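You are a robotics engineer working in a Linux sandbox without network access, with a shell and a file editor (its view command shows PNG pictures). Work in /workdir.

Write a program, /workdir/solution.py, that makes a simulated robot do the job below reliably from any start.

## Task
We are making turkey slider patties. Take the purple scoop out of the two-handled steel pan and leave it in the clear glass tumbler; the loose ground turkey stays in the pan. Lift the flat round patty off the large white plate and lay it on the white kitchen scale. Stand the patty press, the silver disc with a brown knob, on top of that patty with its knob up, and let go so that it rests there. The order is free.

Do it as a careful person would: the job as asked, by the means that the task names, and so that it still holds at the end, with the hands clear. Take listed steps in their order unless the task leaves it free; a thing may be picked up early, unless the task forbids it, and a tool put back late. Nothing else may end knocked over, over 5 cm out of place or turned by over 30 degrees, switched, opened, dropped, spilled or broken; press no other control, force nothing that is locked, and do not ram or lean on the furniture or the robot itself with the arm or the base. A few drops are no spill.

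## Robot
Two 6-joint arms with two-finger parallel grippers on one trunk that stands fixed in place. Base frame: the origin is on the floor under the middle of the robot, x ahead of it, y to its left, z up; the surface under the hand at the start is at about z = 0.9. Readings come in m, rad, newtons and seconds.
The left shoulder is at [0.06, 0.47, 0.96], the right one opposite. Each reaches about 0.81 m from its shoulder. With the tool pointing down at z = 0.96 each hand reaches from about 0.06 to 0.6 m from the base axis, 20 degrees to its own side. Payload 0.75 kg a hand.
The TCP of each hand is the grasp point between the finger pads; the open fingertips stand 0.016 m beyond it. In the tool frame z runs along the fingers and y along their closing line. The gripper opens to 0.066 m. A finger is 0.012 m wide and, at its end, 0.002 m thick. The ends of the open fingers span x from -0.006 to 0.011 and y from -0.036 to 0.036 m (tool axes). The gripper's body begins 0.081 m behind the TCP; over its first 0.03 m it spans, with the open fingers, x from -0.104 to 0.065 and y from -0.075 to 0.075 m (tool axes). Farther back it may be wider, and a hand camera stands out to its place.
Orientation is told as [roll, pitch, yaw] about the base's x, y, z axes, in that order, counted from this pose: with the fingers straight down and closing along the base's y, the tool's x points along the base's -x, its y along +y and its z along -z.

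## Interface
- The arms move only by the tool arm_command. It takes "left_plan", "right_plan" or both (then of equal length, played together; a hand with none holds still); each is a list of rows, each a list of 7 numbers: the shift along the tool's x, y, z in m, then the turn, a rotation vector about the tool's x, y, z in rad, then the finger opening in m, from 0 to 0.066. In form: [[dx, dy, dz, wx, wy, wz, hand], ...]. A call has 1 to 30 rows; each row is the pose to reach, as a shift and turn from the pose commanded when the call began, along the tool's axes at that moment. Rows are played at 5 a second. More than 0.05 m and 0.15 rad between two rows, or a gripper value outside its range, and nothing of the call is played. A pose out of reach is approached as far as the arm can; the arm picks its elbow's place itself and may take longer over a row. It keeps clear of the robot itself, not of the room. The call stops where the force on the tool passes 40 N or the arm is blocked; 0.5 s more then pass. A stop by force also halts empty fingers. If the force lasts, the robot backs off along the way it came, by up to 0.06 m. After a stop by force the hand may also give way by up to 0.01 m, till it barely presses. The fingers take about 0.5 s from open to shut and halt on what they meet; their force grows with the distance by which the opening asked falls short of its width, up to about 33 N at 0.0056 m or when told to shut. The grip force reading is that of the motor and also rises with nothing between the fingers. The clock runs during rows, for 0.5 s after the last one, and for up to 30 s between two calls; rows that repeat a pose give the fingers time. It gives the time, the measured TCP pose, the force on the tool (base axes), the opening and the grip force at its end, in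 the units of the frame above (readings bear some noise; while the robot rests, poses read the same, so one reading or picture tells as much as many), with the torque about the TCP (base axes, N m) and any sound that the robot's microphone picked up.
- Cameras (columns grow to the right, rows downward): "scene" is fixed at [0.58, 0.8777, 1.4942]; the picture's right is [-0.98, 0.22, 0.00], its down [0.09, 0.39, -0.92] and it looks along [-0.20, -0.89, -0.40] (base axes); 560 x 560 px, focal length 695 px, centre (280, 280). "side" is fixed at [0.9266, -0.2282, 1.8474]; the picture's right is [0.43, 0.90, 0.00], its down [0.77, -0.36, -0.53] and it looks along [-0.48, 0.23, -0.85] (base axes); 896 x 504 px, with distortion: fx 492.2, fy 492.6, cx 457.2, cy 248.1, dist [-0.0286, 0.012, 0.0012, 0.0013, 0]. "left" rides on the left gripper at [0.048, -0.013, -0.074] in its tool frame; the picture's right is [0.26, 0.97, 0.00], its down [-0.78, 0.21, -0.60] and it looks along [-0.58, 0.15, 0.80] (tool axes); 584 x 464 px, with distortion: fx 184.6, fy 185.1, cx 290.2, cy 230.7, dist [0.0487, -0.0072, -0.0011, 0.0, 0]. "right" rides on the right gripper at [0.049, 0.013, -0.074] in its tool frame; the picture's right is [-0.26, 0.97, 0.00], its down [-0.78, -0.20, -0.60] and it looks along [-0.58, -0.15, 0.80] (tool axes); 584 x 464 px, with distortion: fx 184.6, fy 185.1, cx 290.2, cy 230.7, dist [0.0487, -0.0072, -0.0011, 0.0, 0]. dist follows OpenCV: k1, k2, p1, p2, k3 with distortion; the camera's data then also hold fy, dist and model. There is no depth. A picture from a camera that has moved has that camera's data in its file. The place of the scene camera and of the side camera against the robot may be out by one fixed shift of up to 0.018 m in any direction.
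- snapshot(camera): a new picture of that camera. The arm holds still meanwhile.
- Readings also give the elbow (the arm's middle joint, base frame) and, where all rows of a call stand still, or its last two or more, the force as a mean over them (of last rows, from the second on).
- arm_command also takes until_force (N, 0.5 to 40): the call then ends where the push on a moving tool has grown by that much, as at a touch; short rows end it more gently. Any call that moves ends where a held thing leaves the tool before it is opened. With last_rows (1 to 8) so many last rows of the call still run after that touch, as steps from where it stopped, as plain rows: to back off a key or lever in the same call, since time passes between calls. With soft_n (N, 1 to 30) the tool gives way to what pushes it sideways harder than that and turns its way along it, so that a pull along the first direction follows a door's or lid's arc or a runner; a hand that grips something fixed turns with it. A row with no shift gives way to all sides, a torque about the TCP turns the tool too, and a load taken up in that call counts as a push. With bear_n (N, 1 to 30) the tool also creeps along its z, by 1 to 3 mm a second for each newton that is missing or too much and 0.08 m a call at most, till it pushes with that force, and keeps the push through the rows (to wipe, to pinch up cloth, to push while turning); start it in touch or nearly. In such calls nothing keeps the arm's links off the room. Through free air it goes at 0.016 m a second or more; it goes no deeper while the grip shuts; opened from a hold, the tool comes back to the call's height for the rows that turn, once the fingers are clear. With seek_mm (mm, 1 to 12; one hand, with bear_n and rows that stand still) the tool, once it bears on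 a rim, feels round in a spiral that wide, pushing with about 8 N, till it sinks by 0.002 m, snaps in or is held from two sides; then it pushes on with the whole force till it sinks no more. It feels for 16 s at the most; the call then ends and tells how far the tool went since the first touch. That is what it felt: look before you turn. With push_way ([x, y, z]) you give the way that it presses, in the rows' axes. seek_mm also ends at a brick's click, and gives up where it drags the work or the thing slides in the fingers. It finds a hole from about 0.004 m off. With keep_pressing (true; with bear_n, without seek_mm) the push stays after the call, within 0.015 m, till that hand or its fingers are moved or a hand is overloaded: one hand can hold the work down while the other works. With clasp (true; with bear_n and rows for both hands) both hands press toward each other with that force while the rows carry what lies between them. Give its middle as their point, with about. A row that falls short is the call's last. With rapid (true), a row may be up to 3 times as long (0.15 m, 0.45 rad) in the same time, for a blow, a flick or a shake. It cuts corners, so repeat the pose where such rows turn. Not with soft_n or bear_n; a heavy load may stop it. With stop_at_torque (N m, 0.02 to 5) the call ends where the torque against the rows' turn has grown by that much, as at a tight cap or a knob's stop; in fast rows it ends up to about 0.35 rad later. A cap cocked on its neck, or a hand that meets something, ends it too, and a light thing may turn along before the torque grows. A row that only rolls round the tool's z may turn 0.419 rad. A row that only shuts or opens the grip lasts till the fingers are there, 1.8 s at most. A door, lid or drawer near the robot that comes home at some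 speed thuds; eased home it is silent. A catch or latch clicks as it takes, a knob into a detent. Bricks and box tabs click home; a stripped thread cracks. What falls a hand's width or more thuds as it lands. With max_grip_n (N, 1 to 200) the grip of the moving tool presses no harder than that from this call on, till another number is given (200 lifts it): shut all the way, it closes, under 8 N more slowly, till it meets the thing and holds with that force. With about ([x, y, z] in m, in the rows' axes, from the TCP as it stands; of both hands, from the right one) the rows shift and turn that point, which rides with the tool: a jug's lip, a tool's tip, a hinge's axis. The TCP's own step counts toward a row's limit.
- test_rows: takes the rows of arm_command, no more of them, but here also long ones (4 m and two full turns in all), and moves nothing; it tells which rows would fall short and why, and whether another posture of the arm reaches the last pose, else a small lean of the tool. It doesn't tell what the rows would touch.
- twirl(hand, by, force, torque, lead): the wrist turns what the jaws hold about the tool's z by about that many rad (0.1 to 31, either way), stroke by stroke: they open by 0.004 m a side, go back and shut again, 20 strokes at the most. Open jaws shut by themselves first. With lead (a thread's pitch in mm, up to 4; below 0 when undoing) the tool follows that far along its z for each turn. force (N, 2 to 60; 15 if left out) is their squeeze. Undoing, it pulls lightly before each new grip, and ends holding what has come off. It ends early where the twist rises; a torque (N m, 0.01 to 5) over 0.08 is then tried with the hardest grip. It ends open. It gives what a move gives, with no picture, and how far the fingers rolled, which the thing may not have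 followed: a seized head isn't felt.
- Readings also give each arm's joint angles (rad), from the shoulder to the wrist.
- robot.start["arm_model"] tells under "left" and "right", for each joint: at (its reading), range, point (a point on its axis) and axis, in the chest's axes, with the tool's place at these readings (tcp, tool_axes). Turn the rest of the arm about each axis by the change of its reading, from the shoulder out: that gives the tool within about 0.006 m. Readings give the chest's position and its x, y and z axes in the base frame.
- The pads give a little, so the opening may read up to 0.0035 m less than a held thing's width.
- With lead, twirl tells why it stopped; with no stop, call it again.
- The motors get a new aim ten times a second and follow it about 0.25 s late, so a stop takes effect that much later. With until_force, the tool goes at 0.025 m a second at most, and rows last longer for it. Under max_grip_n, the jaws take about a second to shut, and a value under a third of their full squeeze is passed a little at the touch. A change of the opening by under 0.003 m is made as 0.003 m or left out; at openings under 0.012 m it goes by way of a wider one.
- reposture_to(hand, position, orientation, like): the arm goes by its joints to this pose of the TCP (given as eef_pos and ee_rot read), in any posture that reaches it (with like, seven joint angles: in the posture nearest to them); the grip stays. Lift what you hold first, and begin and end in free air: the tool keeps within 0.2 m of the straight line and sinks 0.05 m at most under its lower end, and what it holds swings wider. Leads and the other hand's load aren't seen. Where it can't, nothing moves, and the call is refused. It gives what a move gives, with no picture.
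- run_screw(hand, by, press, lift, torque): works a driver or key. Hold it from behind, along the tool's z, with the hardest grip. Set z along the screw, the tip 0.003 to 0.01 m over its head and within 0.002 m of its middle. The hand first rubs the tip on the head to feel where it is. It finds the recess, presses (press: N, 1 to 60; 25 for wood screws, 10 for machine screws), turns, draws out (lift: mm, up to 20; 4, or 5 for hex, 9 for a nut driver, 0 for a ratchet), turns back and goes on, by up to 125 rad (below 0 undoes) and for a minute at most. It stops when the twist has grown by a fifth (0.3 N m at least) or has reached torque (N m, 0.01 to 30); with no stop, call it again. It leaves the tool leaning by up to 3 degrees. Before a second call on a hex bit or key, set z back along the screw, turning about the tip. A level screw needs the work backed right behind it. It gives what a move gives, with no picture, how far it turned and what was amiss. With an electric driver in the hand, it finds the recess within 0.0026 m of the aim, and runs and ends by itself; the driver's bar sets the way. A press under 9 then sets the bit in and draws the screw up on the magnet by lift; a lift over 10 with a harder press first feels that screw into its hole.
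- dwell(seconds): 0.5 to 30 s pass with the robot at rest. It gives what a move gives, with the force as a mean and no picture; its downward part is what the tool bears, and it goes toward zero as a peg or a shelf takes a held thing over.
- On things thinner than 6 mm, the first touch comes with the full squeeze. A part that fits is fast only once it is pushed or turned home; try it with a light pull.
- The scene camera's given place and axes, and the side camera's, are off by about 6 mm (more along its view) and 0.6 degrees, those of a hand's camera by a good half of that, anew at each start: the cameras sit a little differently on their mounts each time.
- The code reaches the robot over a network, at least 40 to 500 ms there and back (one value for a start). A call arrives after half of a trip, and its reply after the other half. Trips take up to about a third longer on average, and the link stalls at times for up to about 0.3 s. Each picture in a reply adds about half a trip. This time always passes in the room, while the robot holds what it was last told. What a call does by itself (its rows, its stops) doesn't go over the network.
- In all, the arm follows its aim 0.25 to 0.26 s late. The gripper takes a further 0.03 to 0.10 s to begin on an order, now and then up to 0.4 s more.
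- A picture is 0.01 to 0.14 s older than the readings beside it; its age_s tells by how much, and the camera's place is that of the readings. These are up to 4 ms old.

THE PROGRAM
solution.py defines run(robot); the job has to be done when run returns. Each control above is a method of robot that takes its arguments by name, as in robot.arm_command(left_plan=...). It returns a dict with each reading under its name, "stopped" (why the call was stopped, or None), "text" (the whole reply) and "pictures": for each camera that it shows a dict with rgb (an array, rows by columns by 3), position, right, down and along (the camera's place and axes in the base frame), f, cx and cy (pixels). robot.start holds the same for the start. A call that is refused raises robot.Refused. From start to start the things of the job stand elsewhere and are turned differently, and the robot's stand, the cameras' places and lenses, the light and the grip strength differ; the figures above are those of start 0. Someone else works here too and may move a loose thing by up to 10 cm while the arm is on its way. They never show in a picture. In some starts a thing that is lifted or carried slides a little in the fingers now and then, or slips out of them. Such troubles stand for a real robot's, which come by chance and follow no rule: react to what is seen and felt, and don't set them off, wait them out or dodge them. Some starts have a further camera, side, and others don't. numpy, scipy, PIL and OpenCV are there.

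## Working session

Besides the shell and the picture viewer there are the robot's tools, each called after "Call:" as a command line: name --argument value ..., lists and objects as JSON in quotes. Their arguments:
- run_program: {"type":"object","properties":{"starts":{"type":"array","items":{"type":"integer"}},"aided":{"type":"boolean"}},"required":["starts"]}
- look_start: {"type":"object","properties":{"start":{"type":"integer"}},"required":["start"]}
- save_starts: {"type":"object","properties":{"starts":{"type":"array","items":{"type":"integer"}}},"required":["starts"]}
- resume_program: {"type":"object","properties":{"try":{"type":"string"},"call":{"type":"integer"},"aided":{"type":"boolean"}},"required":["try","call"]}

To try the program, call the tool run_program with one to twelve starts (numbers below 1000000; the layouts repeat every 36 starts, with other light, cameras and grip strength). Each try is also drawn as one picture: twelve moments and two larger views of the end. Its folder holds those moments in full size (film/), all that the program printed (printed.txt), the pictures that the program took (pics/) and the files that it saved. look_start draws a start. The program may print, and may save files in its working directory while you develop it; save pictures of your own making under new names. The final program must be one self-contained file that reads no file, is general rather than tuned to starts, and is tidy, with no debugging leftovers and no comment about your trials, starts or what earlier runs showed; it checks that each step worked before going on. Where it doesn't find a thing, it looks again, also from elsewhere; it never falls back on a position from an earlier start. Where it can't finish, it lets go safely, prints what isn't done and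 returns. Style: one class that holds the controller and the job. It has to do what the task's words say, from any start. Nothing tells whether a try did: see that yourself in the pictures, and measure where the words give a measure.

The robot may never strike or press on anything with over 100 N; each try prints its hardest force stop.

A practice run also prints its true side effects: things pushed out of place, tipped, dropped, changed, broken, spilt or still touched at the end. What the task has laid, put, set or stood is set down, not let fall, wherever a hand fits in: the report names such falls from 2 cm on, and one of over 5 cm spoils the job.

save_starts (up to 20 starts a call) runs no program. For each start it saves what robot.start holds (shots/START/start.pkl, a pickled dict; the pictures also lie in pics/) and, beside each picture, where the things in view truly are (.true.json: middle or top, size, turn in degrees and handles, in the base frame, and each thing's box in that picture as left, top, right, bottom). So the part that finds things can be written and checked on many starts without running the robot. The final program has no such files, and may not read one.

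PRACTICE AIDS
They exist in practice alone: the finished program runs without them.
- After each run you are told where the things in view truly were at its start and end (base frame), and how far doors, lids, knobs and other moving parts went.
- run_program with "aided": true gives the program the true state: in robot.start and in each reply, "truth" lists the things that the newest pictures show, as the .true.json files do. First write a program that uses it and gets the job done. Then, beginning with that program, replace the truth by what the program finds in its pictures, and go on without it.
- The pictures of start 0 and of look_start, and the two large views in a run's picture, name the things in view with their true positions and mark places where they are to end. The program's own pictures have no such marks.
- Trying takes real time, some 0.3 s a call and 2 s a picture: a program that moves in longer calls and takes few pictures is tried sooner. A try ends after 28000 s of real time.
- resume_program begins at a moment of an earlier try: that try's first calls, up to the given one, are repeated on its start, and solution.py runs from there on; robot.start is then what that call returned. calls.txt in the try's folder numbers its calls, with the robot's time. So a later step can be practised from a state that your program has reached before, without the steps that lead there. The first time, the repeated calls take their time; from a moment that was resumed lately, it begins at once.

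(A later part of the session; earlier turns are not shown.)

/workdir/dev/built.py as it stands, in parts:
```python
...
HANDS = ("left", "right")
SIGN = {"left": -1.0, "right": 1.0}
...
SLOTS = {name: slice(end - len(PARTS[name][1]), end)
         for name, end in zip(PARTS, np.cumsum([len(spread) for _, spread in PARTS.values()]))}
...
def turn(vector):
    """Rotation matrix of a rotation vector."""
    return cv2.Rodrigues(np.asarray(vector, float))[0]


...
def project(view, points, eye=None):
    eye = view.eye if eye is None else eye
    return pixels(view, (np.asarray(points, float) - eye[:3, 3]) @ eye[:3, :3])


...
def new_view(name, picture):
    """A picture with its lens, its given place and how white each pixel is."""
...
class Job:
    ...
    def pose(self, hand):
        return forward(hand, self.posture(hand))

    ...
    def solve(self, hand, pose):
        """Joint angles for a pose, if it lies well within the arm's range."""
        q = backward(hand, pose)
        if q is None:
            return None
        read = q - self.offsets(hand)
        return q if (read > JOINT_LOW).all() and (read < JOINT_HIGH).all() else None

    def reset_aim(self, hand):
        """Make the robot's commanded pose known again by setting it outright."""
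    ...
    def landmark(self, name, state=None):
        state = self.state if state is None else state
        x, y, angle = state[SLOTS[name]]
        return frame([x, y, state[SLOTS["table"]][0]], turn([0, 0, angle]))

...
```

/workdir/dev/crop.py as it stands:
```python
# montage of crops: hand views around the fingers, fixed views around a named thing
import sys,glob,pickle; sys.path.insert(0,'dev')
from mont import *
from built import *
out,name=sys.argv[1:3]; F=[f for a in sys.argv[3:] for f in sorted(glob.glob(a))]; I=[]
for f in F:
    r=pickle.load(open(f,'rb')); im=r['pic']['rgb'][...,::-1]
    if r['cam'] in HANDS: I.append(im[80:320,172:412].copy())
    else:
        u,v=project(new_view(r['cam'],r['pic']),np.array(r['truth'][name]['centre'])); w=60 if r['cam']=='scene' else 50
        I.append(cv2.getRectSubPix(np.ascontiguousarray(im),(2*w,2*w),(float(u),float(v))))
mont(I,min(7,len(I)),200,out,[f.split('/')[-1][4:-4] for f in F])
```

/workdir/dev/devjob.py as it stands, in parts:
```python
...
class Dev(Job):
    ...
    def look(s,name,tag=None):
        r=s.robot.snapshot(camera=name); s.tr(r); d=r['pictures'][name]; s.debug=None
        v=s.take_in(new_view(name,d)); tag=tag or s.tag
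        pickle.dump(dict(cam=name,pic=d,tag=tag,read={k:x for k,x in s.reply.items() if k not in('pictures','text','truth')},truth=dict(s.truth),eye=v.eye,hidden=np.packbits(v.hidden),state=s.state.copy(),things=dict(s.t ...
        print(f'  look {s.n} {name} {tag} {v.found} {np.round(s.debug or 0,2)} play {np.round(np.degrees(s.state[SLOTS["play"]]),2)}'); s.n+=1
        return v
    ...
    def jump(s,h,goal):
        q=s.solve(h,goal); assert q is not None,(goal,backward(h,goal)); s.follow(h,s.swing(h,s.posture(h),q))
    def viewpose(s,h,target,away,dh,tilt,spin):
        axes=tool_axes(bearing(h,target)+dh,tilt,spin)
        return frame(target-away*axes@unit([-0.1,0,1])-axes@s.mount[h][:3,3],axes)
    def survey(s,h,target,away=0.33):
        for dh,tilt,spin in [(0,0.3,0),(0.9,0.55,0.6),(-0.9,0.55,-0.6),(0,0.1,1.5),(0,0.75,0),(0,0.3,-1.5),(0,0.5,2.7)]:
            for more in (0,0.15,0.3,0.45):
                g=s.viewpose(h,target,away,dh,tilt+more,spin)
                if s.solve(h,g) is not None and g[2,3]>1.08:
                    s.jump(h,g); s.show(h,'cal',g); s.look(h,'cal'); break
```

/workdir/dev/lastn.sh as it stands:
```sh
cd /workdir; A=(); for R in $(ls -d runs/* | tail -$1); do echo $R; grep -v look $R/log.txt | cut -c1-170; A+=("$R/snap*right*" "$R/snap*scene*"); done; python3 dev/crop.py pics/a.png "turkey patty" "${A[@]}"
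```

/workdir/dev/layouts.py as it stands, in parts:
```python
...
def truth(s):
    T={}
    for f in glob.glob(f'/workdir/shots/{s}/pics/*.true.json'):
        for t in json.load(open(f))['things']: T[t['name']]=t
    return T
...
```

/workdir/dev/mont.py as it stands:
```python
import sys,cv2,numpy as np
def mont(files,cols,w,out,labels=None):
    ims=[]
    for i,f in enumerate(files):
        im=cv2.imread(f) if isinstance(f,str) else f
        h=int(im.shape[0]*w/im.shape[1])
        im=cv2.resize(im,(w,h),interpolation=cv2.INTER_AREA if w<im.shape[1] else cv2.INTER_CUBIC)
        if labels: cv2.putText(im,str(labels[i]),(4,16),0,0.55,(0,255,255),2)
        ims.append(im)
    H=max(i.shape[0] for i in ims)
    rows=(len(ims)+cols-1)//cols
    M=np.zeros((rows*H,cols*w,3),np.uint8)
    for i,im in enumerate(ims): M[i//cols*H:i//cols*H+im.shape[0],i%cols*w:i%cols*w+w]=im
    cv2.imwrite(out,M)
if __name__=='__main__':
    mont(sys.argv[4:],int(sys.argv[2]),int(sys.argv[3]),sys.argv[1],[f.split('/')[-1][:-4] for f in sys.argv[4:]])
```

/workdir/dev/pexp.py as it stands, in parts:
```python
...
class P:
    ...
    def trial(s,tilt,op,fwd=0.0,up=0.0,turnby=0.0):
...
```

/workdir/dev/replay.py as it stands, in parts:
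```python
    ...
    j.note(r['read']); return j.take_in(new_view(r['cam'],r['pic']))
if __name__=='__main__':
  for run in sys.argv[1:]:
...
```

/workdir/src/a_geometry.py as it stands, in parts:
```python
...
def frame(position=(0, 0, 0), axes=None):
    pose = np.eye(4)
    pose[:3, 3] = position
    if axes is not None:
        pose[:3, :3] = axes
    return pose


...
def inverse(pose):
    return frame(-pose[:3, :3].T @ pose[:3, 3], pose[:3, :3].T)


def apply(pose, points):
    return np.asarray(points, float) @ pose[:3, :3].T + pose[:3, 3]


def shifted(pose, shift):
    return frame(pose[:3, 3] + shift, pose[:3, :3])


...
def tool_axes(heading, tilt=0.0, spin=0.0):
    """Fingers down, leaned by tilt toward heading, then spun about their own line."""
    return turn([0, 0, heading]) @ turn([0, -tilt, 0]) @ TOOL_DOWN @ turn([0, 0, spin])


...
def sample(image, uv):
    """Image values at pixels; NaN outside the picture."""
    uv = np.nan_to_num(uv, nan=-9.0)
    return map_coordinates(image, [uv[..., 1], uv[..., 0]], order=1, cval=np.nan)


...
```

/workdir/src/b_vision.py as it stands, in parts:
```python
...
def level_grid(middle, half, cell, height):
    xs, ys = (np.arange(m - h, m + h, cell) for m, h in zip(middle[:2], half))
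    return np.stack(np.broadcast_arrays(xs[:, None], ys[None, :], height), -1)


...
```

Call:
resume_program --try "008_start0" --call 33 --aided true

```text
start 0: the program ran to its end; ended at 112 s after 24 calls; force stops 0; side effects: none; picture: runs/018_start0/film.png
truly, at the start (base frame, m): purple portion scoop middle [0.654, -0.123, 0.984], turned 45.0 degrees; tumbler middle [0.469, 0.105, 0.946], turned -35.0 degrees; turkey patty middle [0.45, -0.38, 0.915]; kitchen scale pan top [0.37, -0.112, 0.918], turned 0.0 degrees; patty press middle [0.305, 0.119, 0.937], turned -180.0 degrees; kitchen scale middle [0.37, -0.13, 0.909], turned 0.0 degrees; kitchen scale tare button middle [0.425, -0.216, 0.919], slid to -0.0 (shut 0.0, open 0.002); white patty plate middle [0.45, -0.38, 0.912], turned -90.0 degrees
truly, at the end (base frame, m): purple portion scoop middle [0.654, -0.123, 0.984], turned 45.0 degrees; tumbler middle [0.469, 0.105, 0.946], turned -35.0 degrees; turkey patty middle [0.445, -0.383, 0.916]; kitchen scale pan top [0.37, -0.112, 0.918], turned 0.0 degrees; patty press middle [0.305, 0.119, 0.937], turned -180.0 degrees; kitchen scale middle [0.37, -0.13, 0.909], turned 0.0 degrees; kitchen scale tare button middle [0.425, -0.216, 0.919], slid to -0.0 (shut 0.0, open 0.002); white patty plate middle [0.45, -0.38, 0.912], turned -90.0 degrees; ground turkey lump middle [0.669, -0.04, 0.934]; ground turkey scrap middle [0.665, 0.006, 0.935]; ground turkey lump middle [0.714, -0.069, 0.941]; ground turkey scrap middle [0.694, 0.013, 0.923]; ground turkey lump middle [0.711, -0.009, 0.927]; ground turkey lump middle [0.741, -0.098, 0.942]; ground turkey lump middle [0.736, -0.044, 0.94]; steel mixing pan middle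 [0.751, -0.05, 0.969], turned -90.0 degrees
truly, parts that move: kitchen scale tare button slides from 0 (shut) to 2 (open) mm: -0 at the start, -0 to -0 on the way, -0 at the end
```

Call:
resume_program --try "008_start0" --call 33 --aided true

```text
start 0: the program ran to its end; ended at 113 s after 24 calls; force stops 0; side effects: none; picture: runs/019_start0/film.png
truly, at the start (base frame, m): purple portion scoop middle [0.654, -0.123, 0.984], turned 45.0 degrees; tumbler middle [0.469, 0.105, 0.946], turned -35.0 degrees; turkey patty middle [0.45, -0.38, 0.915]; kitchen scale pan top [0.37, -0.112, 0.918], turned 0.0 degrees; patty press middle [0.305, 0.119, 0.937], turned -180.0 degrees; kitchen scale middle [0.37, -0.13, 0.909], turned 0.0 degrees; kitchen scale tare button middle [0.425, -0.216, 0.919], slid to -0.0 (shut 0.0, open 0.002); white patty plate middle [0.45, -0.38, 0.912], turned -90.0 degrees
truly, at the end (base frame, m): purple portion scoop middle [0.654, -0.123, 0.984], turned 45.0 degrees; tumbler middle [0.469, 0.105, 0.946], turned -35.0 degrees; turkey patty middle [0.413, -0.237, 0.929]; kitchen scale pan top [0.37, -0.112, 0.918], turned 0.0 degrees; patty press middle [0.305, 0.119, 0.937], turned -180.0 degrees; kitchen scale middle [0.37, -0.13, 0.909], turned 0.0 degrees; kitchen scale tare button middle [0.425, -0.216, 0.919], slid to -0.0 (shut 0.0, open 0.002); white patty plate middle [0.45, -0.38, 0.912], turned -90.0 degrees; ground turkey lump middle [0.669, -0.04, 0.934]; ground turkey scrap middle [0.665, 0.006, 0.935]; ground turkey lump middle [0.714, -0.069, 0.941]; ground turkey scrap middle [0.694, 0.013, 0.923]; ground turkey lump middle [0.711, -0.009, 0.927]; ground turkey lump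 middle [0.741, -0.098, 0.942]; ground turkey lump middle [0.736, -0.044, 0.94]; steel mixing pan middle [0.751, -0.05, 0.969], turned -90.0 degrees
truly, parts that move: kitchen scale tare button slides from 0 (shut) to 2 (open) mm: -0 at the start, -0 to -0 on the way, -0 at the end
```

```bash
bash /workdir/dev/lastn.sh 3
```

```text
runs/017_start0
## p.trial(0,0.046)
cen [ 0.4523 -0.3888  0.    ] [ 0.4516 -0.3888  0.9136] w 0.0673021230352856
shut     tip 5.7 gap 0.0468 gf 4.5 Fz 9.9 [0.45, -0.38, 0.915] [0.918, 0.915, 0.917, 0.915] 0.926
   !  stopped in row 3 (right hand): the held thing left t
up       tip 50.3 gap 0.0458 gf 0.6 Fz -8.4 [0.452, -0.38, 0.952] [0.951, 0.957, 0.951, 0.948] 0.966
over     tip 48.1 gap 0.0458 gf 0.3 Fz -2.0 [0.366, -0.115, 0.943] [0.941, 0.949, 0.941, 0.939] 0.958
off      tip 60.2 gap 0.0658 gf 0.1 Fz -7.3 [0.367, -0.115, 0.927] [0.929, 0.929, 0.927, 0.926] 0.938
runs/018_start0
## p.trial(0.6,0.051)
cen [ 0.4523 -0.3888  0.    ] [ 0.4516 -0.3888  0.9136] w 0.0673021230352856
shut     tip 7.9 gap 0.0502 gf 1.8 Fz 4.1 [0.451, -0.381, 0.915] [0.918, 0.914, 0.917, 0.915] 0.926
up       tip 55.2 gap 0.0499 gf 0.2 Fz -9.9 [0.445, -0.383, 0.917] [0.914, 0.919, 0.915, 0.916] 0.928
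over     tip 52.8 gap 0.0497 gf 0.1 Fz 0.6 [0.445, -0.383, 0.916] [0.913, 0.917, 0.913, 0.915] 0.926
off      tip 60.5 gap 0.0658 gf 0.1 Fz -9.0 [0.445, -0.383, 0.916] [0.913, 0.917, 0.913, 0.915] 0.926
runs/019_start0
## p.trial(0.6,0.045)
cen [ 0.4523 -0.3888  0.    ] [ 0.4516 -0.3888  0.9136] w 0.0673021230352856
shut     tip 8.1 gap 0.0452 gf 0.9 Fz 5.1 [0.451, -0.382, 0.915] [0.918, 0.912, 0.917, 0.915] 0.927
up       tip 54.9 gap 0.045 gf 1.1 Fz -8.8 [0.453, -0.381, 0.951] [0.938, 0.945, 0.96, 0.961] 0.968
over     tip 53.3 gap 0.0447 gf 0.1 Fz 0.0 [0.413, -0.237, 0.929] [0.932, 0.927, 0.924, 0.927] 0.942
off      tip 59.1 gap 0.0658 gf 0.0 Fz -8.2 [0.413, -0.237, 0.929] [0.932, 0.927, 0.924, 0.927] 0.942
```

View /workdir/pics/a.png

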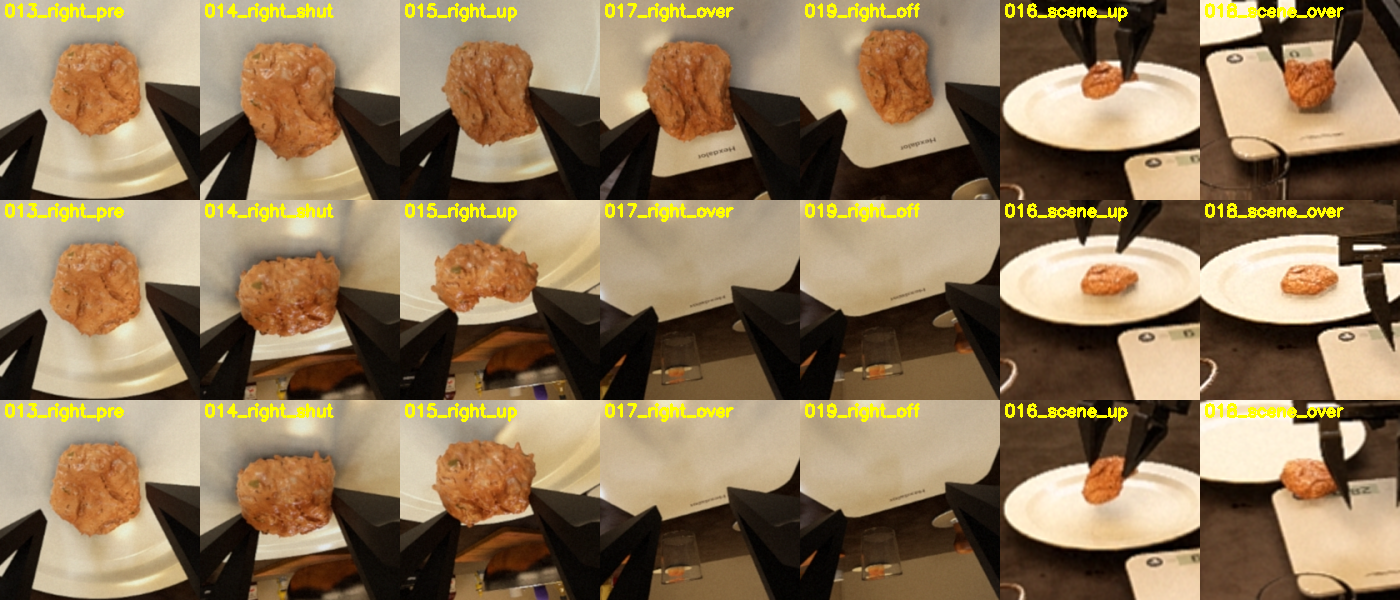

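```bash
cd /workdir; cat > dev/queue.txt <<'E'
p.trial(0,0.040,fwd=0.004)
p.trial(0,0.040,fwd=-0.003)
p.trial(0,0.040,up=0.0025)
E
```

```text
(no output)
```

Call:
resume_program --try "008_start0" --call 33 --aided true

```text
start 0: the program ran to its end; ended at 112 s after 25 calls; force stops 0; side effects: none; picture: runs/020_start0/film.png
truly, at the start (base frame, m): purple portion scoop middle [0.654, -0.123, 0.984], turned 45.0 degrees; tumbler middle [0.469, 0.105, 0.946], turned -35.0 degrees; turkey patty middle [0.45, -0.38, 0.915]; kitchen scale pan top [0.37, -0.112, 0.918], turned 0.0 degrees; patty press middle [0.305, 0.119, 0.937], turned -180.0 degrees; kitchen scale middle [0.37, -0.13, 0.909], turned 0.0 degrees; kitchen scale tare button middle [0.425, -0.216, 0.919], slid to -0.0 (shut 0.0, open 0.002); white patty plate middle [0.45, -0.38, 0.912], turned -90.0 degrees
truly, at the end (base frame, m): purple portion scoop middle [0.654, -0.123, 0.984], turned 45.0 degrees; tumbler middle [0.469, 0.105, 0.946], turned -35.0 degrees; turkey patty middle [0.453, -0.382, 0.916]; kitchen scale pan top [0.373, -0.111, 0.918], turned 0.0 degrees; patty press middle [0.305, 0.119, 0.937], turned -180.0 degrees; kitchen scale middle [0.373, -0.129, 0.909], turned 0.0 degrees; kitchen scale tare button middle [0.428, -0.216, 0.919], slid to -0.0 (shut 0.0, open 0.002); white patty plate middle [0.45, -0.38, 0.912], turned -90.0 degrees; ground turkey lump middle [0.669, -0.04, 0.934]; ground turkey scrap middle [0.665, 0.006, 0.935]; ground turkey lump middle [0.714, -0.069, 0.941]; ground turkey scrap middle [0.694, 0.013, 0.923]; ground turkey lump middle [0.711, -0.009, 0.927]; ground turkey lump middle [0.741, -0.098, 0.942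]; ground turkey lump middle [0.736, -0.044, 0.94]; steel mixing pan middle [0.751, -0.05, 0.969], turned -90.0 degrees
truly, parts that move: kitchen scale tare button slides from 0 (shut) to 2 (open) mm: -0 at the start, -0 to -0 on the way, -0 at the end
```

Call:
resume_program --try "008_start0" --call 33 --aided true

```text
start 0: the program ran to its end; ended at 112 s after 24 calls; force stops 0; side effects: none; picture: runs/021_start0/film.png
truly, at the start (base frame, m): purple portion scoop middle [0.654, -0.123, 0.984], turned 45.0 degrees; tumbler middle [0.469, 0.105, 0.946], turned -35.0 degrees; turkey patty middle [0.45, -0.38, 0.915]; kitchen scale pan top [0.37, -0.112, 0.918], turned 0.0 degrees; patty press middle [0.305, 0.119, 0.937], turned -180.0 degrees; kitchen scale middle [0.37, -0.13, 0.909], turned 0.0 degrees; kitchen scale tare button middle [0.425, -0.216, 0.919], slid to -0.0 (shut 0.0, open 0.002); white patty plate middle [0.45, -0.38, 0.912], turned -90.0 degrees
truly, at the end (base frame, m): purple portion scoop middle [0.654, -0.123, 0.984], turned 45.0 degrees; tumbler middle [0.469, 0.105, 0.946], turned -35.0 degrees; turkey patty middle [0.368, -0.113, 0.927]; kitchen scale pan top [0.37, -0.112, 0.918], turned 0.0 degrees; patty press middle [0.305, 0.119, 0.937], turned -180.0 degrees; kitchen scale middle [0.37, -0.13, 0.909], turned 0.0 degrees; kitchen scale tare button middle [0.425, -0.216, 0.919], slid to -0.0 (shut 0.0, open 0.002); white patty plate middle [0.45, -0.38, 0.912], turned -90.0 degrees; ground turkey lump middle [0.669, -0.04, 0.934]; ground turkey scrap middle [0.665, 0.006, 0.935]; ground turkey lump middle [0.714, -0.069, 0.941]; ground turkey scrap middle [0.694, 0.013, 0.923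]; ground turkey lump middle [0.711, -0.009, 0.927]; ground turkey lump middle [0.741, -0.098, 0.942]; ground turkey lump middle [0.736, -0.044, 0.94]; steel mixing pan middle [0.751, -0.05, 0.969], turned -90.0 degrees
truly, parts that move: kitchen scale tare button slides from 0 (shut) to 2 (open) mm: -0 at the start, -0 to -0 on the way, -0 at the end
```

Call:
resume_program --try "008_start0" --call 33 --aided true

```text
start 0: the program ran to its end; ended at 111 s after 24 calls; force stops 0; side effects: none; picture: runs/022_start0/film.png
truly, at the start (base frame, m): purple portion scoop middle [0.654, -0.123, 0.984], turned 45.0 degrees; tumbler middle [0.469, 0.105, 0.946], turned -35.0 degrees; turkey patty middle [0.45, -0.38, 0.915]; kitchen scale pan top [0.37, -0.112, 0.918], turned 0.0 degrees; patty press middle [0.305, 0.119, 0.937], turned -180.0 degrees; kitchen scale middle [0.37, -0.13, 0.909], turned 0.0 degrees; kitchen scale tare button middle [0.425, -0.216, 0.919], slid to -0.0 (shut 0.0, open 0.002); white patty plate middle [0.45, -0.38, 0.912], turned -90.0 degrees
truly, at the end (base frame, m): purple portion scoop middle [0.654, -0.123, 0.984], turned 45.0 degrees; tumbler middle [0.469, 0.105, 0.946], turned -35.0 degrees; turkey patty middle [0.366, -0.117, 0.927]; kitchen scale pan top [0.369, -0.112, 0.918], turned 0.0 degrees; patty press middle [0.305, 0.119, 0.937], turned -180.0 degrees; kitchen scale middle [0.369, -0.13, 0.909], turned 0.0 degrees; kitchen scale tare button middle [0.424, -0.216, 0.919], slid to -0.0 (shut 0.0, open 0.002); white patty plate middle [0.45, -0.38, 0.912], turned -90.0 degrees; ground turkey lump middle [0.669, -0.04, 0.934]; ground turkey scrap middle [0.665, 0.006,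 0.935]; ground turkey lump middle [0.714, -0.069, 0.941]; ground turkey scrap middle [0.694, 0.013, 0.923]; ground turkey lump middle [0.711, -0.009, 0.927]; ground turkey lump middle [0.741, -0.098, 0.942]; ground turkey lump middle [0.736, -0.044, 0.94]; steel mixing pan middle [0.751, -0.05, 0.969], turned -90.0 degrees
truly, parts that move: kitchen scale tare button slides from 0 (shut) to 2 (open) mm: -0 at the start, -0 to -0 on the way, -0 at the end
```

```bash
bash /workdir/dev/lastn.sh 3 | grep -v cen
```

```text
runs/020_start0
## p.trial(0,0.040,fwd=0.004)
   !  stopped in row 2 (right hand): the held thing left t
shut     tip 6.2 gap 0.0382 gf 1.1 Fz 1.0 [0.449, -0.38, 0.917] [0.919, 0.918, 0.918, 0.92] 0.928
up       tip 51.9 gap 0.0411 gf 0.1 Fz -9.3 [0.453, -0.382, 0.916] [0.918, 0.917, 0.917, 0.918] 0.928
over     tip 50.9 gap 0.0411 gf 0.0 Fz -0.9 [0.453, -0.382, 0.916] [0.918, 0.917, 0.917, 0.918] 0.928
off      tip 60.1 gap 0.066 gf 0.2 Fz -3.8 [0.453, -0.382, 0.916] [0.918, 0.917, 0.917, 0.918] 0.928
runs/021_start0
## p.trial(0,0.040,fwd=-0.003)
shut     tip 6.0 gap 0.0408 gf 5.2 Fz 10.5 [0.45, -0.38, 0.916] [0.918, 0.914, 0.916, 0.915] 0.928
   !  stopped in row 3 (right hand): the held thing left t
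up       tip 50.6 gap 0.0395 gf 1.2 Fz -9.5 [0.45, -0.381, 0.956] [0.953, 0.956, 0.959, 0.957] 0.97
over     tip 49.0 gap 0.0395 gf 0.7 Fz -2.4 [0.368, -0.114, 0.95] [0.943, 0.95, 0.954, 0.952] 0.964
off      tip 58.3 gap 0.0655 gf 0.1 Fz -7.1 [0.368, -0.113, 0.927] [0.926, 0.929, 0.927, 0.927] 0.939
runs/022_start0
## p.trial(0,0.040,up=0.0025)
   !  stopped in row 2 (right hand): the held thing left t
shut     tip 6.2 gap 0.039 gf 1.1 Fz -2.2 [0.45, -0.38, 0.916] [0.918, 0.911, 0.916, 0.915] 0.927
up       tip 53.2 gap 0.039 gf 1.1 Fz -7.9 [0.45, -0.381, 0.96] [0.963, 0.956, 0.959, 0.957] 0.973
over     tip 49.5 gap 0.039 gf 0.8 Fz -1.7 [0.367, -0.118, 0.954] [0.956, 0.95, 0.953, 0.95] 0.966
off      tip 58.5 gap 0.066 gf 0.1 Fz -8.0 [0.366, -0.117, 0.927] [0.929, 0.921, 0.927, 0.926] 0.938
```

View /workdir/pics/a.png

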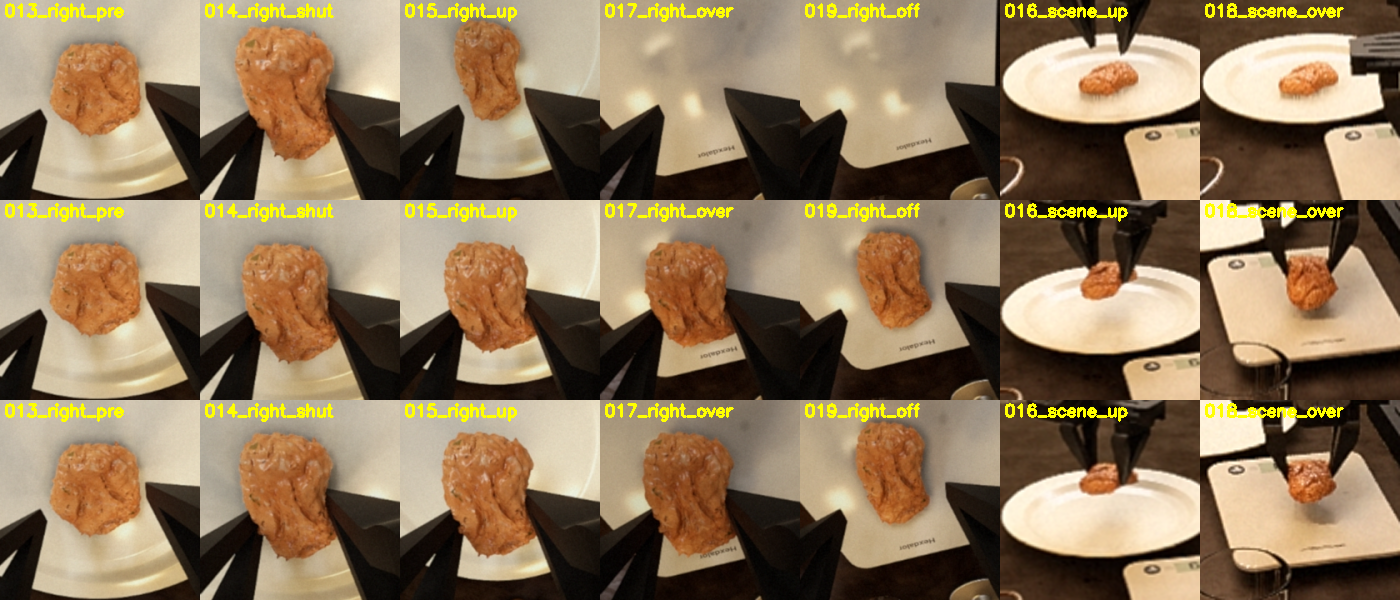

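```bash
cd /workdir; cat > solution.py <<'E'
import sys; sys.path.insert(0,'/workdir/dev')
from devjob import *
def run(robot):
    j=Dev(robot); h='right'
    for a in HANDS: j.reset_aim(a)
    park=lambda h:j.jump(h,frame([0.27,-SIGN[h]*0.55,1.2],tool_axes(-SIGN[h]*0.3,0.2)))
    park('left')
    j.jump(h,frame([0.27,-0.3,1.24],tool_axes(0.1,0.3))); j.look(h,'first')
    mid=(j.landmark('plate')[:3,3]+j.landmark('scale')[:3,3])/2
    j.survey(h,mid)
    def mine(n): return apply(j.landmark('scale')@inverse(frame([*j.truth['kitchen scale']['centre'][:2],0.9])),j.truth[n]['centre'])
    def close(h,n,tag,away,opts):
        for dh,tilt,spin in opts:
            for more in (0,0.15,0.3,0.45,0.6):
                g=j.viewpose(h,mine(n),away,dh,tilt+more,spin)
                if j.solve(h,g) is not None and g[2,3]>(1.1 if tag=='scoop' else 1.04):
                    j.jump(h,shifted(j.pose(h),[0,0,0.02])) if 0 else 0
                    j.jump(h,g); j.look(h,tag); break
    close(h,'purple portion scoop','scoop',0.33,[(0,0.6,0),(0.6,0.7,0),(-0.6,0.7,0)])
    s=mine('purple portion scoop'); top=s+0.082*np.array([-0.416,-0.416,0.809]); ax=tool_axes(np.pi/4,1.0)
    for back in (0.11,0.05):
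        g=frame(top-back*ax[:,2],ax)
        if j.solve(h,g) is not None: j.jump(h,g); j.look(h,'handle')
    j.jump(h,frame([0.4,-0.2,1.22],tool_axes(0.6,0.5)))
    close(h,'tumbler','tum',0.33,[(0,0.6,0)])
    close(h,'patty press','press',0.33,[(0,0.6,0)])
    park(h)
    for c in j.fixed: j.look(c,'s')
    h='left'; j.survey(h,j.landmark('scale')[:3,3]+[0.02,0.1,0],0.36)
    close(h,'tumbler','tum',0.26,[(0,0.3,0),(0.7,0.6,0),(-0.7,0.6,0)])
    close(h,'patty press','press',0.22,[(0,0.2,0),(0,0.7,0)])
    park(h)
E
```

```text
(no output)
```

Call:
run_program --starts '[1,12,22,27,28,14]' --aided true

```text
start 1: the program ran to its end; ended at 125 s after 64 calls; force stops 0; side effects: none; picture: runs/023_start1/film.png
truly, at the start (base frame, m): purple portion scoop middle [0.654, -0.073, 0.984], turned 45.0 degrees; tumbler middle [0.478, 0.178, 0.946], turned 65.0 degrees; turkey patty middle [0.45, -0.33, 0.915]; kitchen scale pan top [0.37, -0.062, 0.918], turned 0.0 degrees; patty press middle [0.303, 0.155, 0.937], turned -158.0 degrees; kitchen scale tare button middle [0.425, -0.166, 0.919], slid to -0.0 (shut 0.0, open 0.002); kitchen scale middle [0.37, -0.08, 0.909], turned 0.0 degrees; white patty plate middle [0.45, -0.33, 0.912], turned -90.0 degrees
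truly, at the end (base frame, m): purple portion scoop middle [0.654, -0.073, 0.984], turned 45.0 degrees; tumbler middle [0.478, 0.178, 0.946], turned 65.0 degrees; turkey patty middle [0.45, -0.33, 0.915]; kitchen scale pan top [0.37, -0.062, 0.918], turned 0.0 degrees; patty press middle [0.303, 0.155, 0.937], turned -158.0 degrees; white patty plate middle [0.45, -0.33, 0.912], turned -90.0 degrees
truly, parts that move: kitchen scale tare button slides from 0 (shut) to 2 (open) mm: -0 at the start, -0 to -0 on the way, -0 at the end

start 12: the program ran to its end; ended at 124 s after 64 calls; force stops 0; side effects: none; picture: runs/023_start12/film.png
truly, at the start (base frame, m): purple portion scoop middle [0.654, -0.123, 0.984], turned 45.0 degrees; tumbler middle [0.461, 0.122, 0.946], turned -101.0 degrees; turkey patty middle [0.45, -0.38, 0.915]; kitchen scale pan top [0.37, -0.112, 0.918], turned 0.0 degrees; patty press middle [0.298, 0.102, 0.937], turned 6.0 degrees; kitchen scale middle [0.37, -0.13, 0.909], turned 0.0 degrees; kitchen scale tare button middle [0.425, -0.216, 0.919], slid to -0.0 (shut 0.0, open 0.002); white patty plate middle [0.45, -0.38, 0.912], turned -90.0 degrees
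truly, at the end (base frame, m): purple portion scoop middle [0.654, -0.123, 0.984], turned 45.0 degrees; tumbler middle [0.461, 0.122, 0.946], turned -101.0 degrees; turkey patty middle [0.45, -0.38, 0.915]; kitchen scale pan top [0.37, -0.112, 0.918], turned 0.0 degrees; patty press middle [0.298, 0.102, 0.937], turned 6.0 degrees; white patty plate middle [0.45, -0.38, 0.912], turned -90.0 degrees
truly, parts that move: kitchen scale tare button slides from 0 (shut) to 2 (open) mm: -0 at the start, -0 to -0 on the way, -0 at the end

start 22: the program ran to its end; ended at 113 s after 58 calls; force stops 0; side effects: none; picture: runs/023_start22/film.png
truly, at the start (base frame, m): purple portion scoop middle [0.654, -0.323, 0.984], turned 45.0 degrees; tumbler middle [0.474, -0.07, 0.946], turned -48.0 degrees; turkey patty middle [0.45, -0.58, 0.915]; kitchen scale pan top [0.37, -0.312, 0.918], turned 0.0 degrees; patty press middle [0.32, -0.029, 0.937], turned -106.0 degrees; kitchen scale tare button middle [0.425, -0.416, 0.919], slid to -0.0 (shut 0.0, open 0.002); kitchen scale middle [0.37, -0.33, 0.909], turned 0.0 degrees; white patty plate middle [0.45, -0.58, 0.912], turned -90.0 degrees
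truly, at the end (base frame, m): purple portion scoop middle [0.654, -0.323, 0.984], turned 45.0 degrees; tumbler middle [0.474, -0.07, 0.946], turned -48.0 degrees; turkey patty middle [0.45, -0.58, 0.915]; kitchen scale pan top [0.37, -0.312, 0.918], turned 0.0 degrees; patty press middle [0.32, -0.029, 0.937], turned -106.0 degrees; kitchen scale tare button middle [0.425, -0.416, 0.919], slid to -0.0 (shut 0.0, open 0.002); white patty plate middle [0.45, -0.58, 0.912], turned -90.0 degrees; kitchen scale middle [0.37, -0.33, 0.909], turned 0.0 degrees
truly, parts that move: kitchen scale tare button slides from 0 (shut) to 2 (open) mm: -0 at the start, -0 to -0 on the way, -0 at the end

start 27: the program ran to its end; ended at 140 s after 62 calls; force stops 0; side effects: none; picture: runs/023_start27/film.png
truly, at the start (base frame, m): purple portion scoop middle [0.704, -0.173, 0.984], turned 45.0 degrees; tumbler middle [0.435, 0.008, 0.946], turned -52.0 degrees; turkey patty middle [0.5, -0.43, 0.915]; kitchen scale pan top [0.42, -0.162, 0.918], turned 0.0 degrees; patty press middle [0.404, 0.149, 0.937], turned -28.0 degrees; kitchen scale middle [0.42, -0.18, 0.909], turned 0.0 degrees; kitchen scale tare button middle [0.475, -0.266, 0.919], slid to -0.0 (shut 0.0, open 0.002); white patty plate middle [0.5, -0.43, 0.912], turned -90.0 degrees
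truly, at the end (base frame, m): purple portion scoop middle [0.704, -0.173, 0.984], turned 45.0 degrees; tumbler middle [0.435, 0.008, 0.946], turned -52.0 degrees; turkey patty middle [0.5, -0.43, 0.915]; kitchen scale pan top [0.42, -0.162, 0.918], turned 0.0 degrees; patty press middle [0.404, 0.149, 0.937], turned -28.0 degrees; white patty plate middle [0.5, -0.43, 0.912], turned -90.0 degrees
truly, parts that move: kitchen scale tare button slides from 0 (shut) to 2 (open) mm: -0 at the start, -0 to -0 on the way, -0 at the end

start 28: the program ran to its end; ended at 146 s after 64 calls; force stops 0; side effects: none; picture: runs/023_start28/film.png
truly, at the start (base frame, m): purple portion scoop middle [0.654, 0.027, 0.984], turned 45.0 degrees; tumbler middle [0.441, 0.325, 0.946], turned 61.0 degrees; turkey patty middle [0.45, -0.23, 0.915]; kitchen scale pan top [0.37, 0.038, 0.918], turned 0.0 degrees; patty press middle [0.303, 0.308, 0.937], turned -90.0 degrees; kitchen scale middle [0.37, 0.02, 0.909], turned 0.0 degrees; kitchen scale tare button middle [0.425, -0.066, 0.919], slid to -0.0 (shut 0.0, open 0.002); white patty plate middle [0.45, -0.23, 0.912], turned -90.0 degrees
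truly, at the end (base frame, m): purple portion scoop middle [0.654, 0.027, 0.984], turned 45.0 degrees; tumbler middle [0.441, 0.325, 0.946], turned 61.0 degrees; turkey patty middle [0.45, -0.23, 0.915]; kitchen scale pan top [0.37, 0.038, 0.918], turned 0.0 degrees; patty press middle [0.303, 0.308, 0.937], turned -90.0 degrees
truly, parts that move: kitchen scale tare button slides from 0 (shut) to 2 (open) mm: -0 at the start, -0 to -0 on the way, -0 at the end

start 14: the program ran to its end; ended at 134 s after 64 calls; force stops 0; side effects: none; picture: runs/023_start14/film.png
truly, at the start (base frame, m): purple portion scoop middle [0.654, -0.023, 0.984], turned 45.0 degrees; tumbler middle [0.465, 0.282, 0.946], turned 145.0 degrees; turkey patty middle [0.45, -0.28, 0.915]; kitchen scale pan top [0.37, -0.012, 0.918], turned 0.0 degrees; patty press middle [0.298, 0.207, 0.937], turned 0.0 degrees; kitchen scale middle [0.37, -0.03, 0.909], turned 0.0 degrees; kitchen scale tare button middle [0.425, -0.116, 0.919], slid to -0.0 (shut 0.0, open 0.002); white patty plate middle [0.45, -0.28, 0.912], turned -90.0 degrees
truly, at the end (base frame, m): purple portion scoop middle [0.654, -0.023, 0.984], turned 45.0 degrees; tumbler middle [0.465, 0.282, 0.946], turned 145.0 degrees; turkey patty middle [0.45, -0.28, 0.915]; kitchen scale pan top [0.37, -0.012, 0.918], turned 0.0 degrees; patty press middle [0.298, 0.207, 0.937], turned 0.0 degrees; white patty plate middle [0.45, -0.28, 0.912], turned -90.0 degrees
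truly, parts that move: kitchen scale tare button slides from 0 (shut) to 2 (open) mm: -0 at the start, -0 to -0 on the way, -0 at the end
```

```bash
cd /workdir; for R in runs/023*; do echo $R $(grep look $R/log.txt | awk '{n=gsub(/plate/,"plate"); m=gsub(/scale/,"scale"); printf "%s%s%s ", substr($3,1,1), n?"p":"-", m?"s":"-"}'); done
cat > dev/data.py <<'E'
import sys,glob,pickle; sys.path.insert(0,'/workdir/dev')
from built import *
from mont import mont
np.set_printoptions(precision=4,suppress=True,linewidth=200)
def load(f):
    r=pickle.load(open(f,'rb')); v=new_view(r['cam'],r['pic']); v.eye=r['eye']; v.hidden=np.unpackbits(r['hidden'])[:v.hidden.size].reshape(v.hidden.shape)>0
    v.white[v.hidden]=np.nan; v.tag=r['tag']; v.r=r; v.file=f; st=r['state']; v.table=st[SLOTS['table']][0]
    x,y,a=st[SLOTS['scale']]; T=r['truth']
    if 'kitchen scale' in T:
        v.tomine=frame([x,y,v.table],turn([0,0,a]))@inverse(frame([*T['kitchen scale']['centre'][:2],0.9],turn([0,0,np.radians(T['kitchen scale']['yaw'])])))
    return v
def mine(v,n): return apply(v.tomine,v.r['truth'][n]['centre'])
def bgr(v): return np.ascontiguousarray(v.r['pic']['rgb'][...,::-1])
def cropat(v,p,size,im=None):
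    uv=project(v,p); w=int(size*v.K[0,0]/np.linalg.norm(p-v.eye[:3,3]))
    return cv2.getRectSubPix(bgr(v) if im is None else im,(2*w,2*w),tuple(map(float,uv)))
E
python3 - <<'E'
import sys; sys.path.insert(0,'/workdir/dev')
from data import *
I=[];L=[]
for R in ['023_start1','023_start12','023_start28']:
    for f in sorted(glob.glob(f'runs/{R}/snap*')):
        if f.endswith(('tum.pkl','_s.pkl')):
            v=load(f); I.append(cropat(v,mine(v,'tumbler'),0.085)); L.append(f.split('snap')[1][:-4])
mont(I,6,250,'pics/a.png',L)
E
```

```text
runs/023_start1 rps rps rps rps rps rps rps rps r-- r-- rp- r-- r-- r-- r-s s-s sps lps l-s lps lps lps l-s lps l-s l-- lps lps lps
runs/023_start12 rps rps rps rps rps rps rps rps r-- r-- rp- r-- r-- r-- r-s sps sps lps l-s lps lps lps lps lps l-s l-- lps lps lps
runs/023_start14 rps rps rps rps rps rps rps rps r-- r-- r-- r-- r-- r-- r-s sps sps lps l-s lps lps lps l-s lps l-s l-- l-s lps l-s
runs/023_start22 rps rps rps rps rps rps rps rps r-- r-- rp- r-- r-- r-- r-- sps sps lps lps lps lps l-s l-s lps lps lps
runs/023_start27 rps rps rps rps rps rps rps rps r-- r-- rp- r-- r-- r-s r-- sps sps lps l-s lps lps lps lps l-s lps lps l-- l-s
runs/023_start28 rps rps rps rps rps rps rps rps r-- r-- r-- r-- r-- r-- r-- sps sps l-s l-s lps lps lps l-s lps l-s l-- l-s l-- lps
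```

View /workdir/pics/a.png

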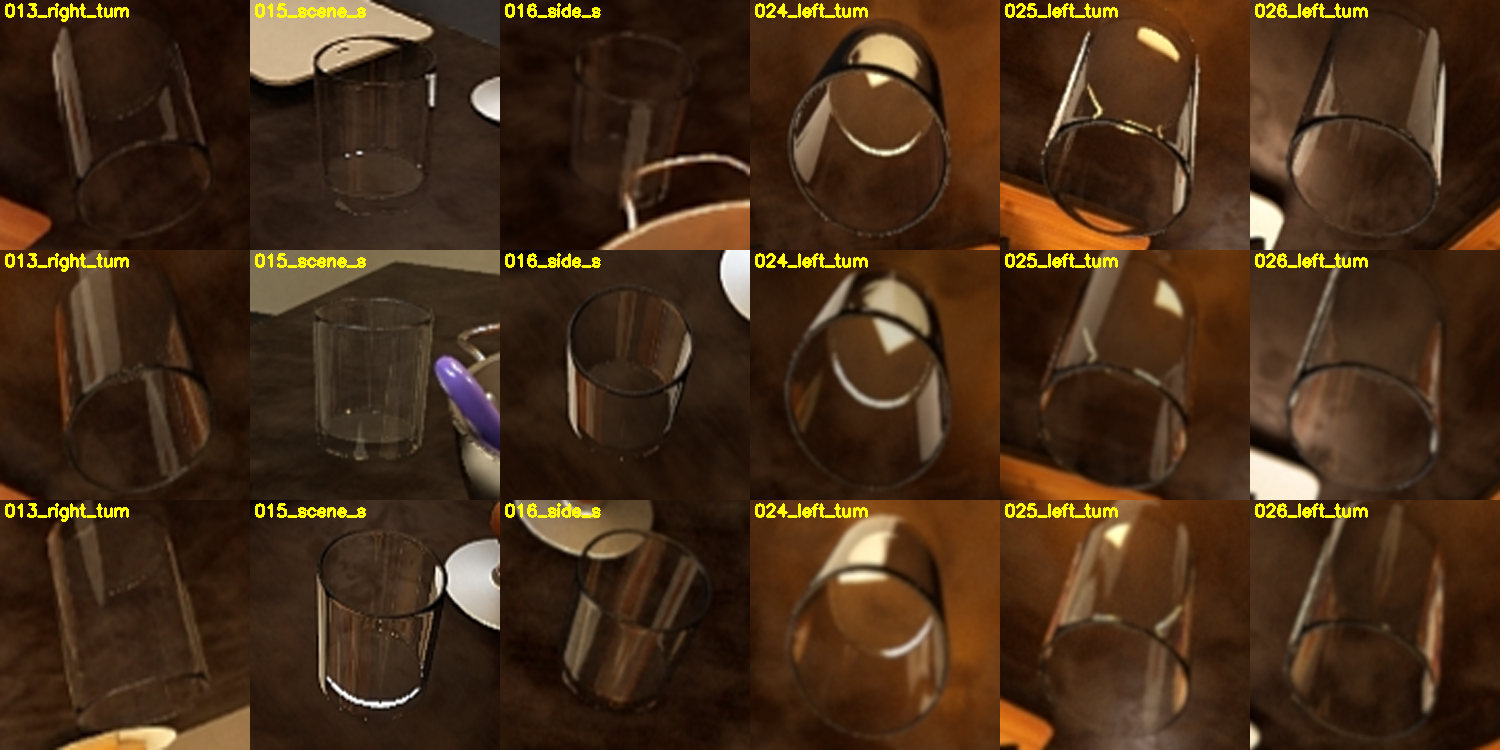

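```bash
cd /workdir; cat > dev/t_ring.py <<'E'
from data import *
def edge_field(view,grid):
    if not hasattr(view,'shade'): view.shade=np.where(view.hidden,np.nan,np.log(view.rgb.mean(2)+0.04))
    top=sample(view.shade,project(view,grid)); gx,gy=np.gradient(top); g=np.nan_to_num(gx+1j*gy); ok=np.isfinite(gx+gy)
    if ok.sum()<200: return np.zeros_like(g),ok
    blur=lambda a:cv2.GaussianBlur(a,(0,0),1.0); e=blur(np.abs(g)**2); f=g*g
    return (blur(f.real)+1j*blur(f.imag))/(e+2*np.median(e[ok])+1e-9),ok
def ring(view,mid,half,cell,z,r,width=0.002):
    grid=level_grid(mid,half,cell,z); f,ok=edge_field(view,grid)
    n=int((r+2*width)/cell)+1; a=np.arange(-n,n+1)*cell; w=a[:,None]+1j*a[None,:]
    k=np.exp(-0.5*((abs(w)-r)/width)**2); k=k/k.sum()*np.exp(2j*np.angle(w))
    return cv2.filter2D(f.real.copy(),-1,k.real.copy(),borderType=0)+cv2.filter2D(f.imag.copy(),-1,k.imag.copy(),borderType=0),grid
if __name__=='__main__':
  for R in sorted(glob.glob('runs/023*'))[:3]:
    V=[load(f) for f in sorted(glob.glob(R+'/snap*'))]
    for n,zs,rs in [('tumbler',np.arange(0.086,0.0961,0.002),np.arange(0.035,0.0411,0.001)),('patty press',np.arange(0,0.0101,0.002),np.arange(0.046,0.0511,0.001)),('steel mixing pan',np.arange(0.11,0.131,0.004),np.arange(0.145,0.171,0.002))]:
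        p=mine(V[-1],n); best=[]
        for z in zs:
            for r in rs:
                S=0
                for v in V[8::2]: s,g=ring(v,p,(r+0.02,r+0.02),0.001 if r<0.1 else 0.002,V[-1].table+z,r,0.001); S=S+s
                k=np.unravel_index(S.argmax(),S.shape); best.append((S[k]/len(V[8::2]),z,r,*(1e3*(g[k]-p)[:2])))
        print(R,n,np.array(sorted(best)[::-1][:3]).tolist().__repr__()[:0],np.round(sorted(best)[::-1][:2],3).tolist())
E
time python3 dev/t_ring.py
```

```text
runs/023_start1 tumbler  [[0.251, 0.09, 0.039, 0.0, 2.0], [0.246, 0.09, 0.038, 0.0, 2.0]]
runs/023_start1 patty press  [[0.388, 0.004, 0.05, -1.0, 1.0], [0.387, 0.004, 0.049, -1.0, 2.0]]
runs/023_start1 steel mixing pan  [[0.376, 0.118, 0.153, 1.0, 5.0], [0.368, 0.118, 0.151, -1.0, 3.0]]
runs/023_start12 tumbler  [[0.22, 0.092, 0.04, 2.0, 0.0], [0.218, 0.094, 0.039, -1.0, 0.0]]
runs/023_start12 patty press  [[0.348, 0.006, 0.049, 0.0, -1.0], [0.345, 0.008, 0.049, 0.0, 0.0]]
runs/023_start12 steel mixing pan  [[0.3, 0.118, 0.159, 17.0, -13.0], [0.299, 0.118, 0.157, 17.0, -15.0]]
runs/023_start14 tumbler  [[0.248, 0.092, 0.039, 2.0, 1.0], [0.243, 0.09, 0.039, 3.0, 1.0]]
runs/023_start14 patty press  [[0.378, 0.004, 0.049, 1.0, 0.0], [0.372, 0.002, 0.049, 1.0, 0.0]]
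runs/023_start14 steel mixing pan  [[0.345, 0.118, 0.157, 15.0, -7.0], [0.344, 0.118, 0.155, 13.0, -7.0]]
real	0m35.943s
user	0m35.927s
sys	0m0.173s
```

```bash
cd /workdir; python3 - <<'E'
import sys; sys.path.insert(0,'/workdir/dev')
from data import *
I=[];L=[]
for R in ['023_start1','023_start12','023_start28']:
    for f in sorted(glob.glob(f'runs/{R}/snap*')):
        if f.endswith(('press.pkl','_s.pkl')):
            v=load(f); I.append(cropat(v,mine(v,'patty press'),0.07)); L.append(f.split('snap')[1][:-4])
mont(I,5,250,'pics/a.png',L)
E
```

```text
(no output)
```

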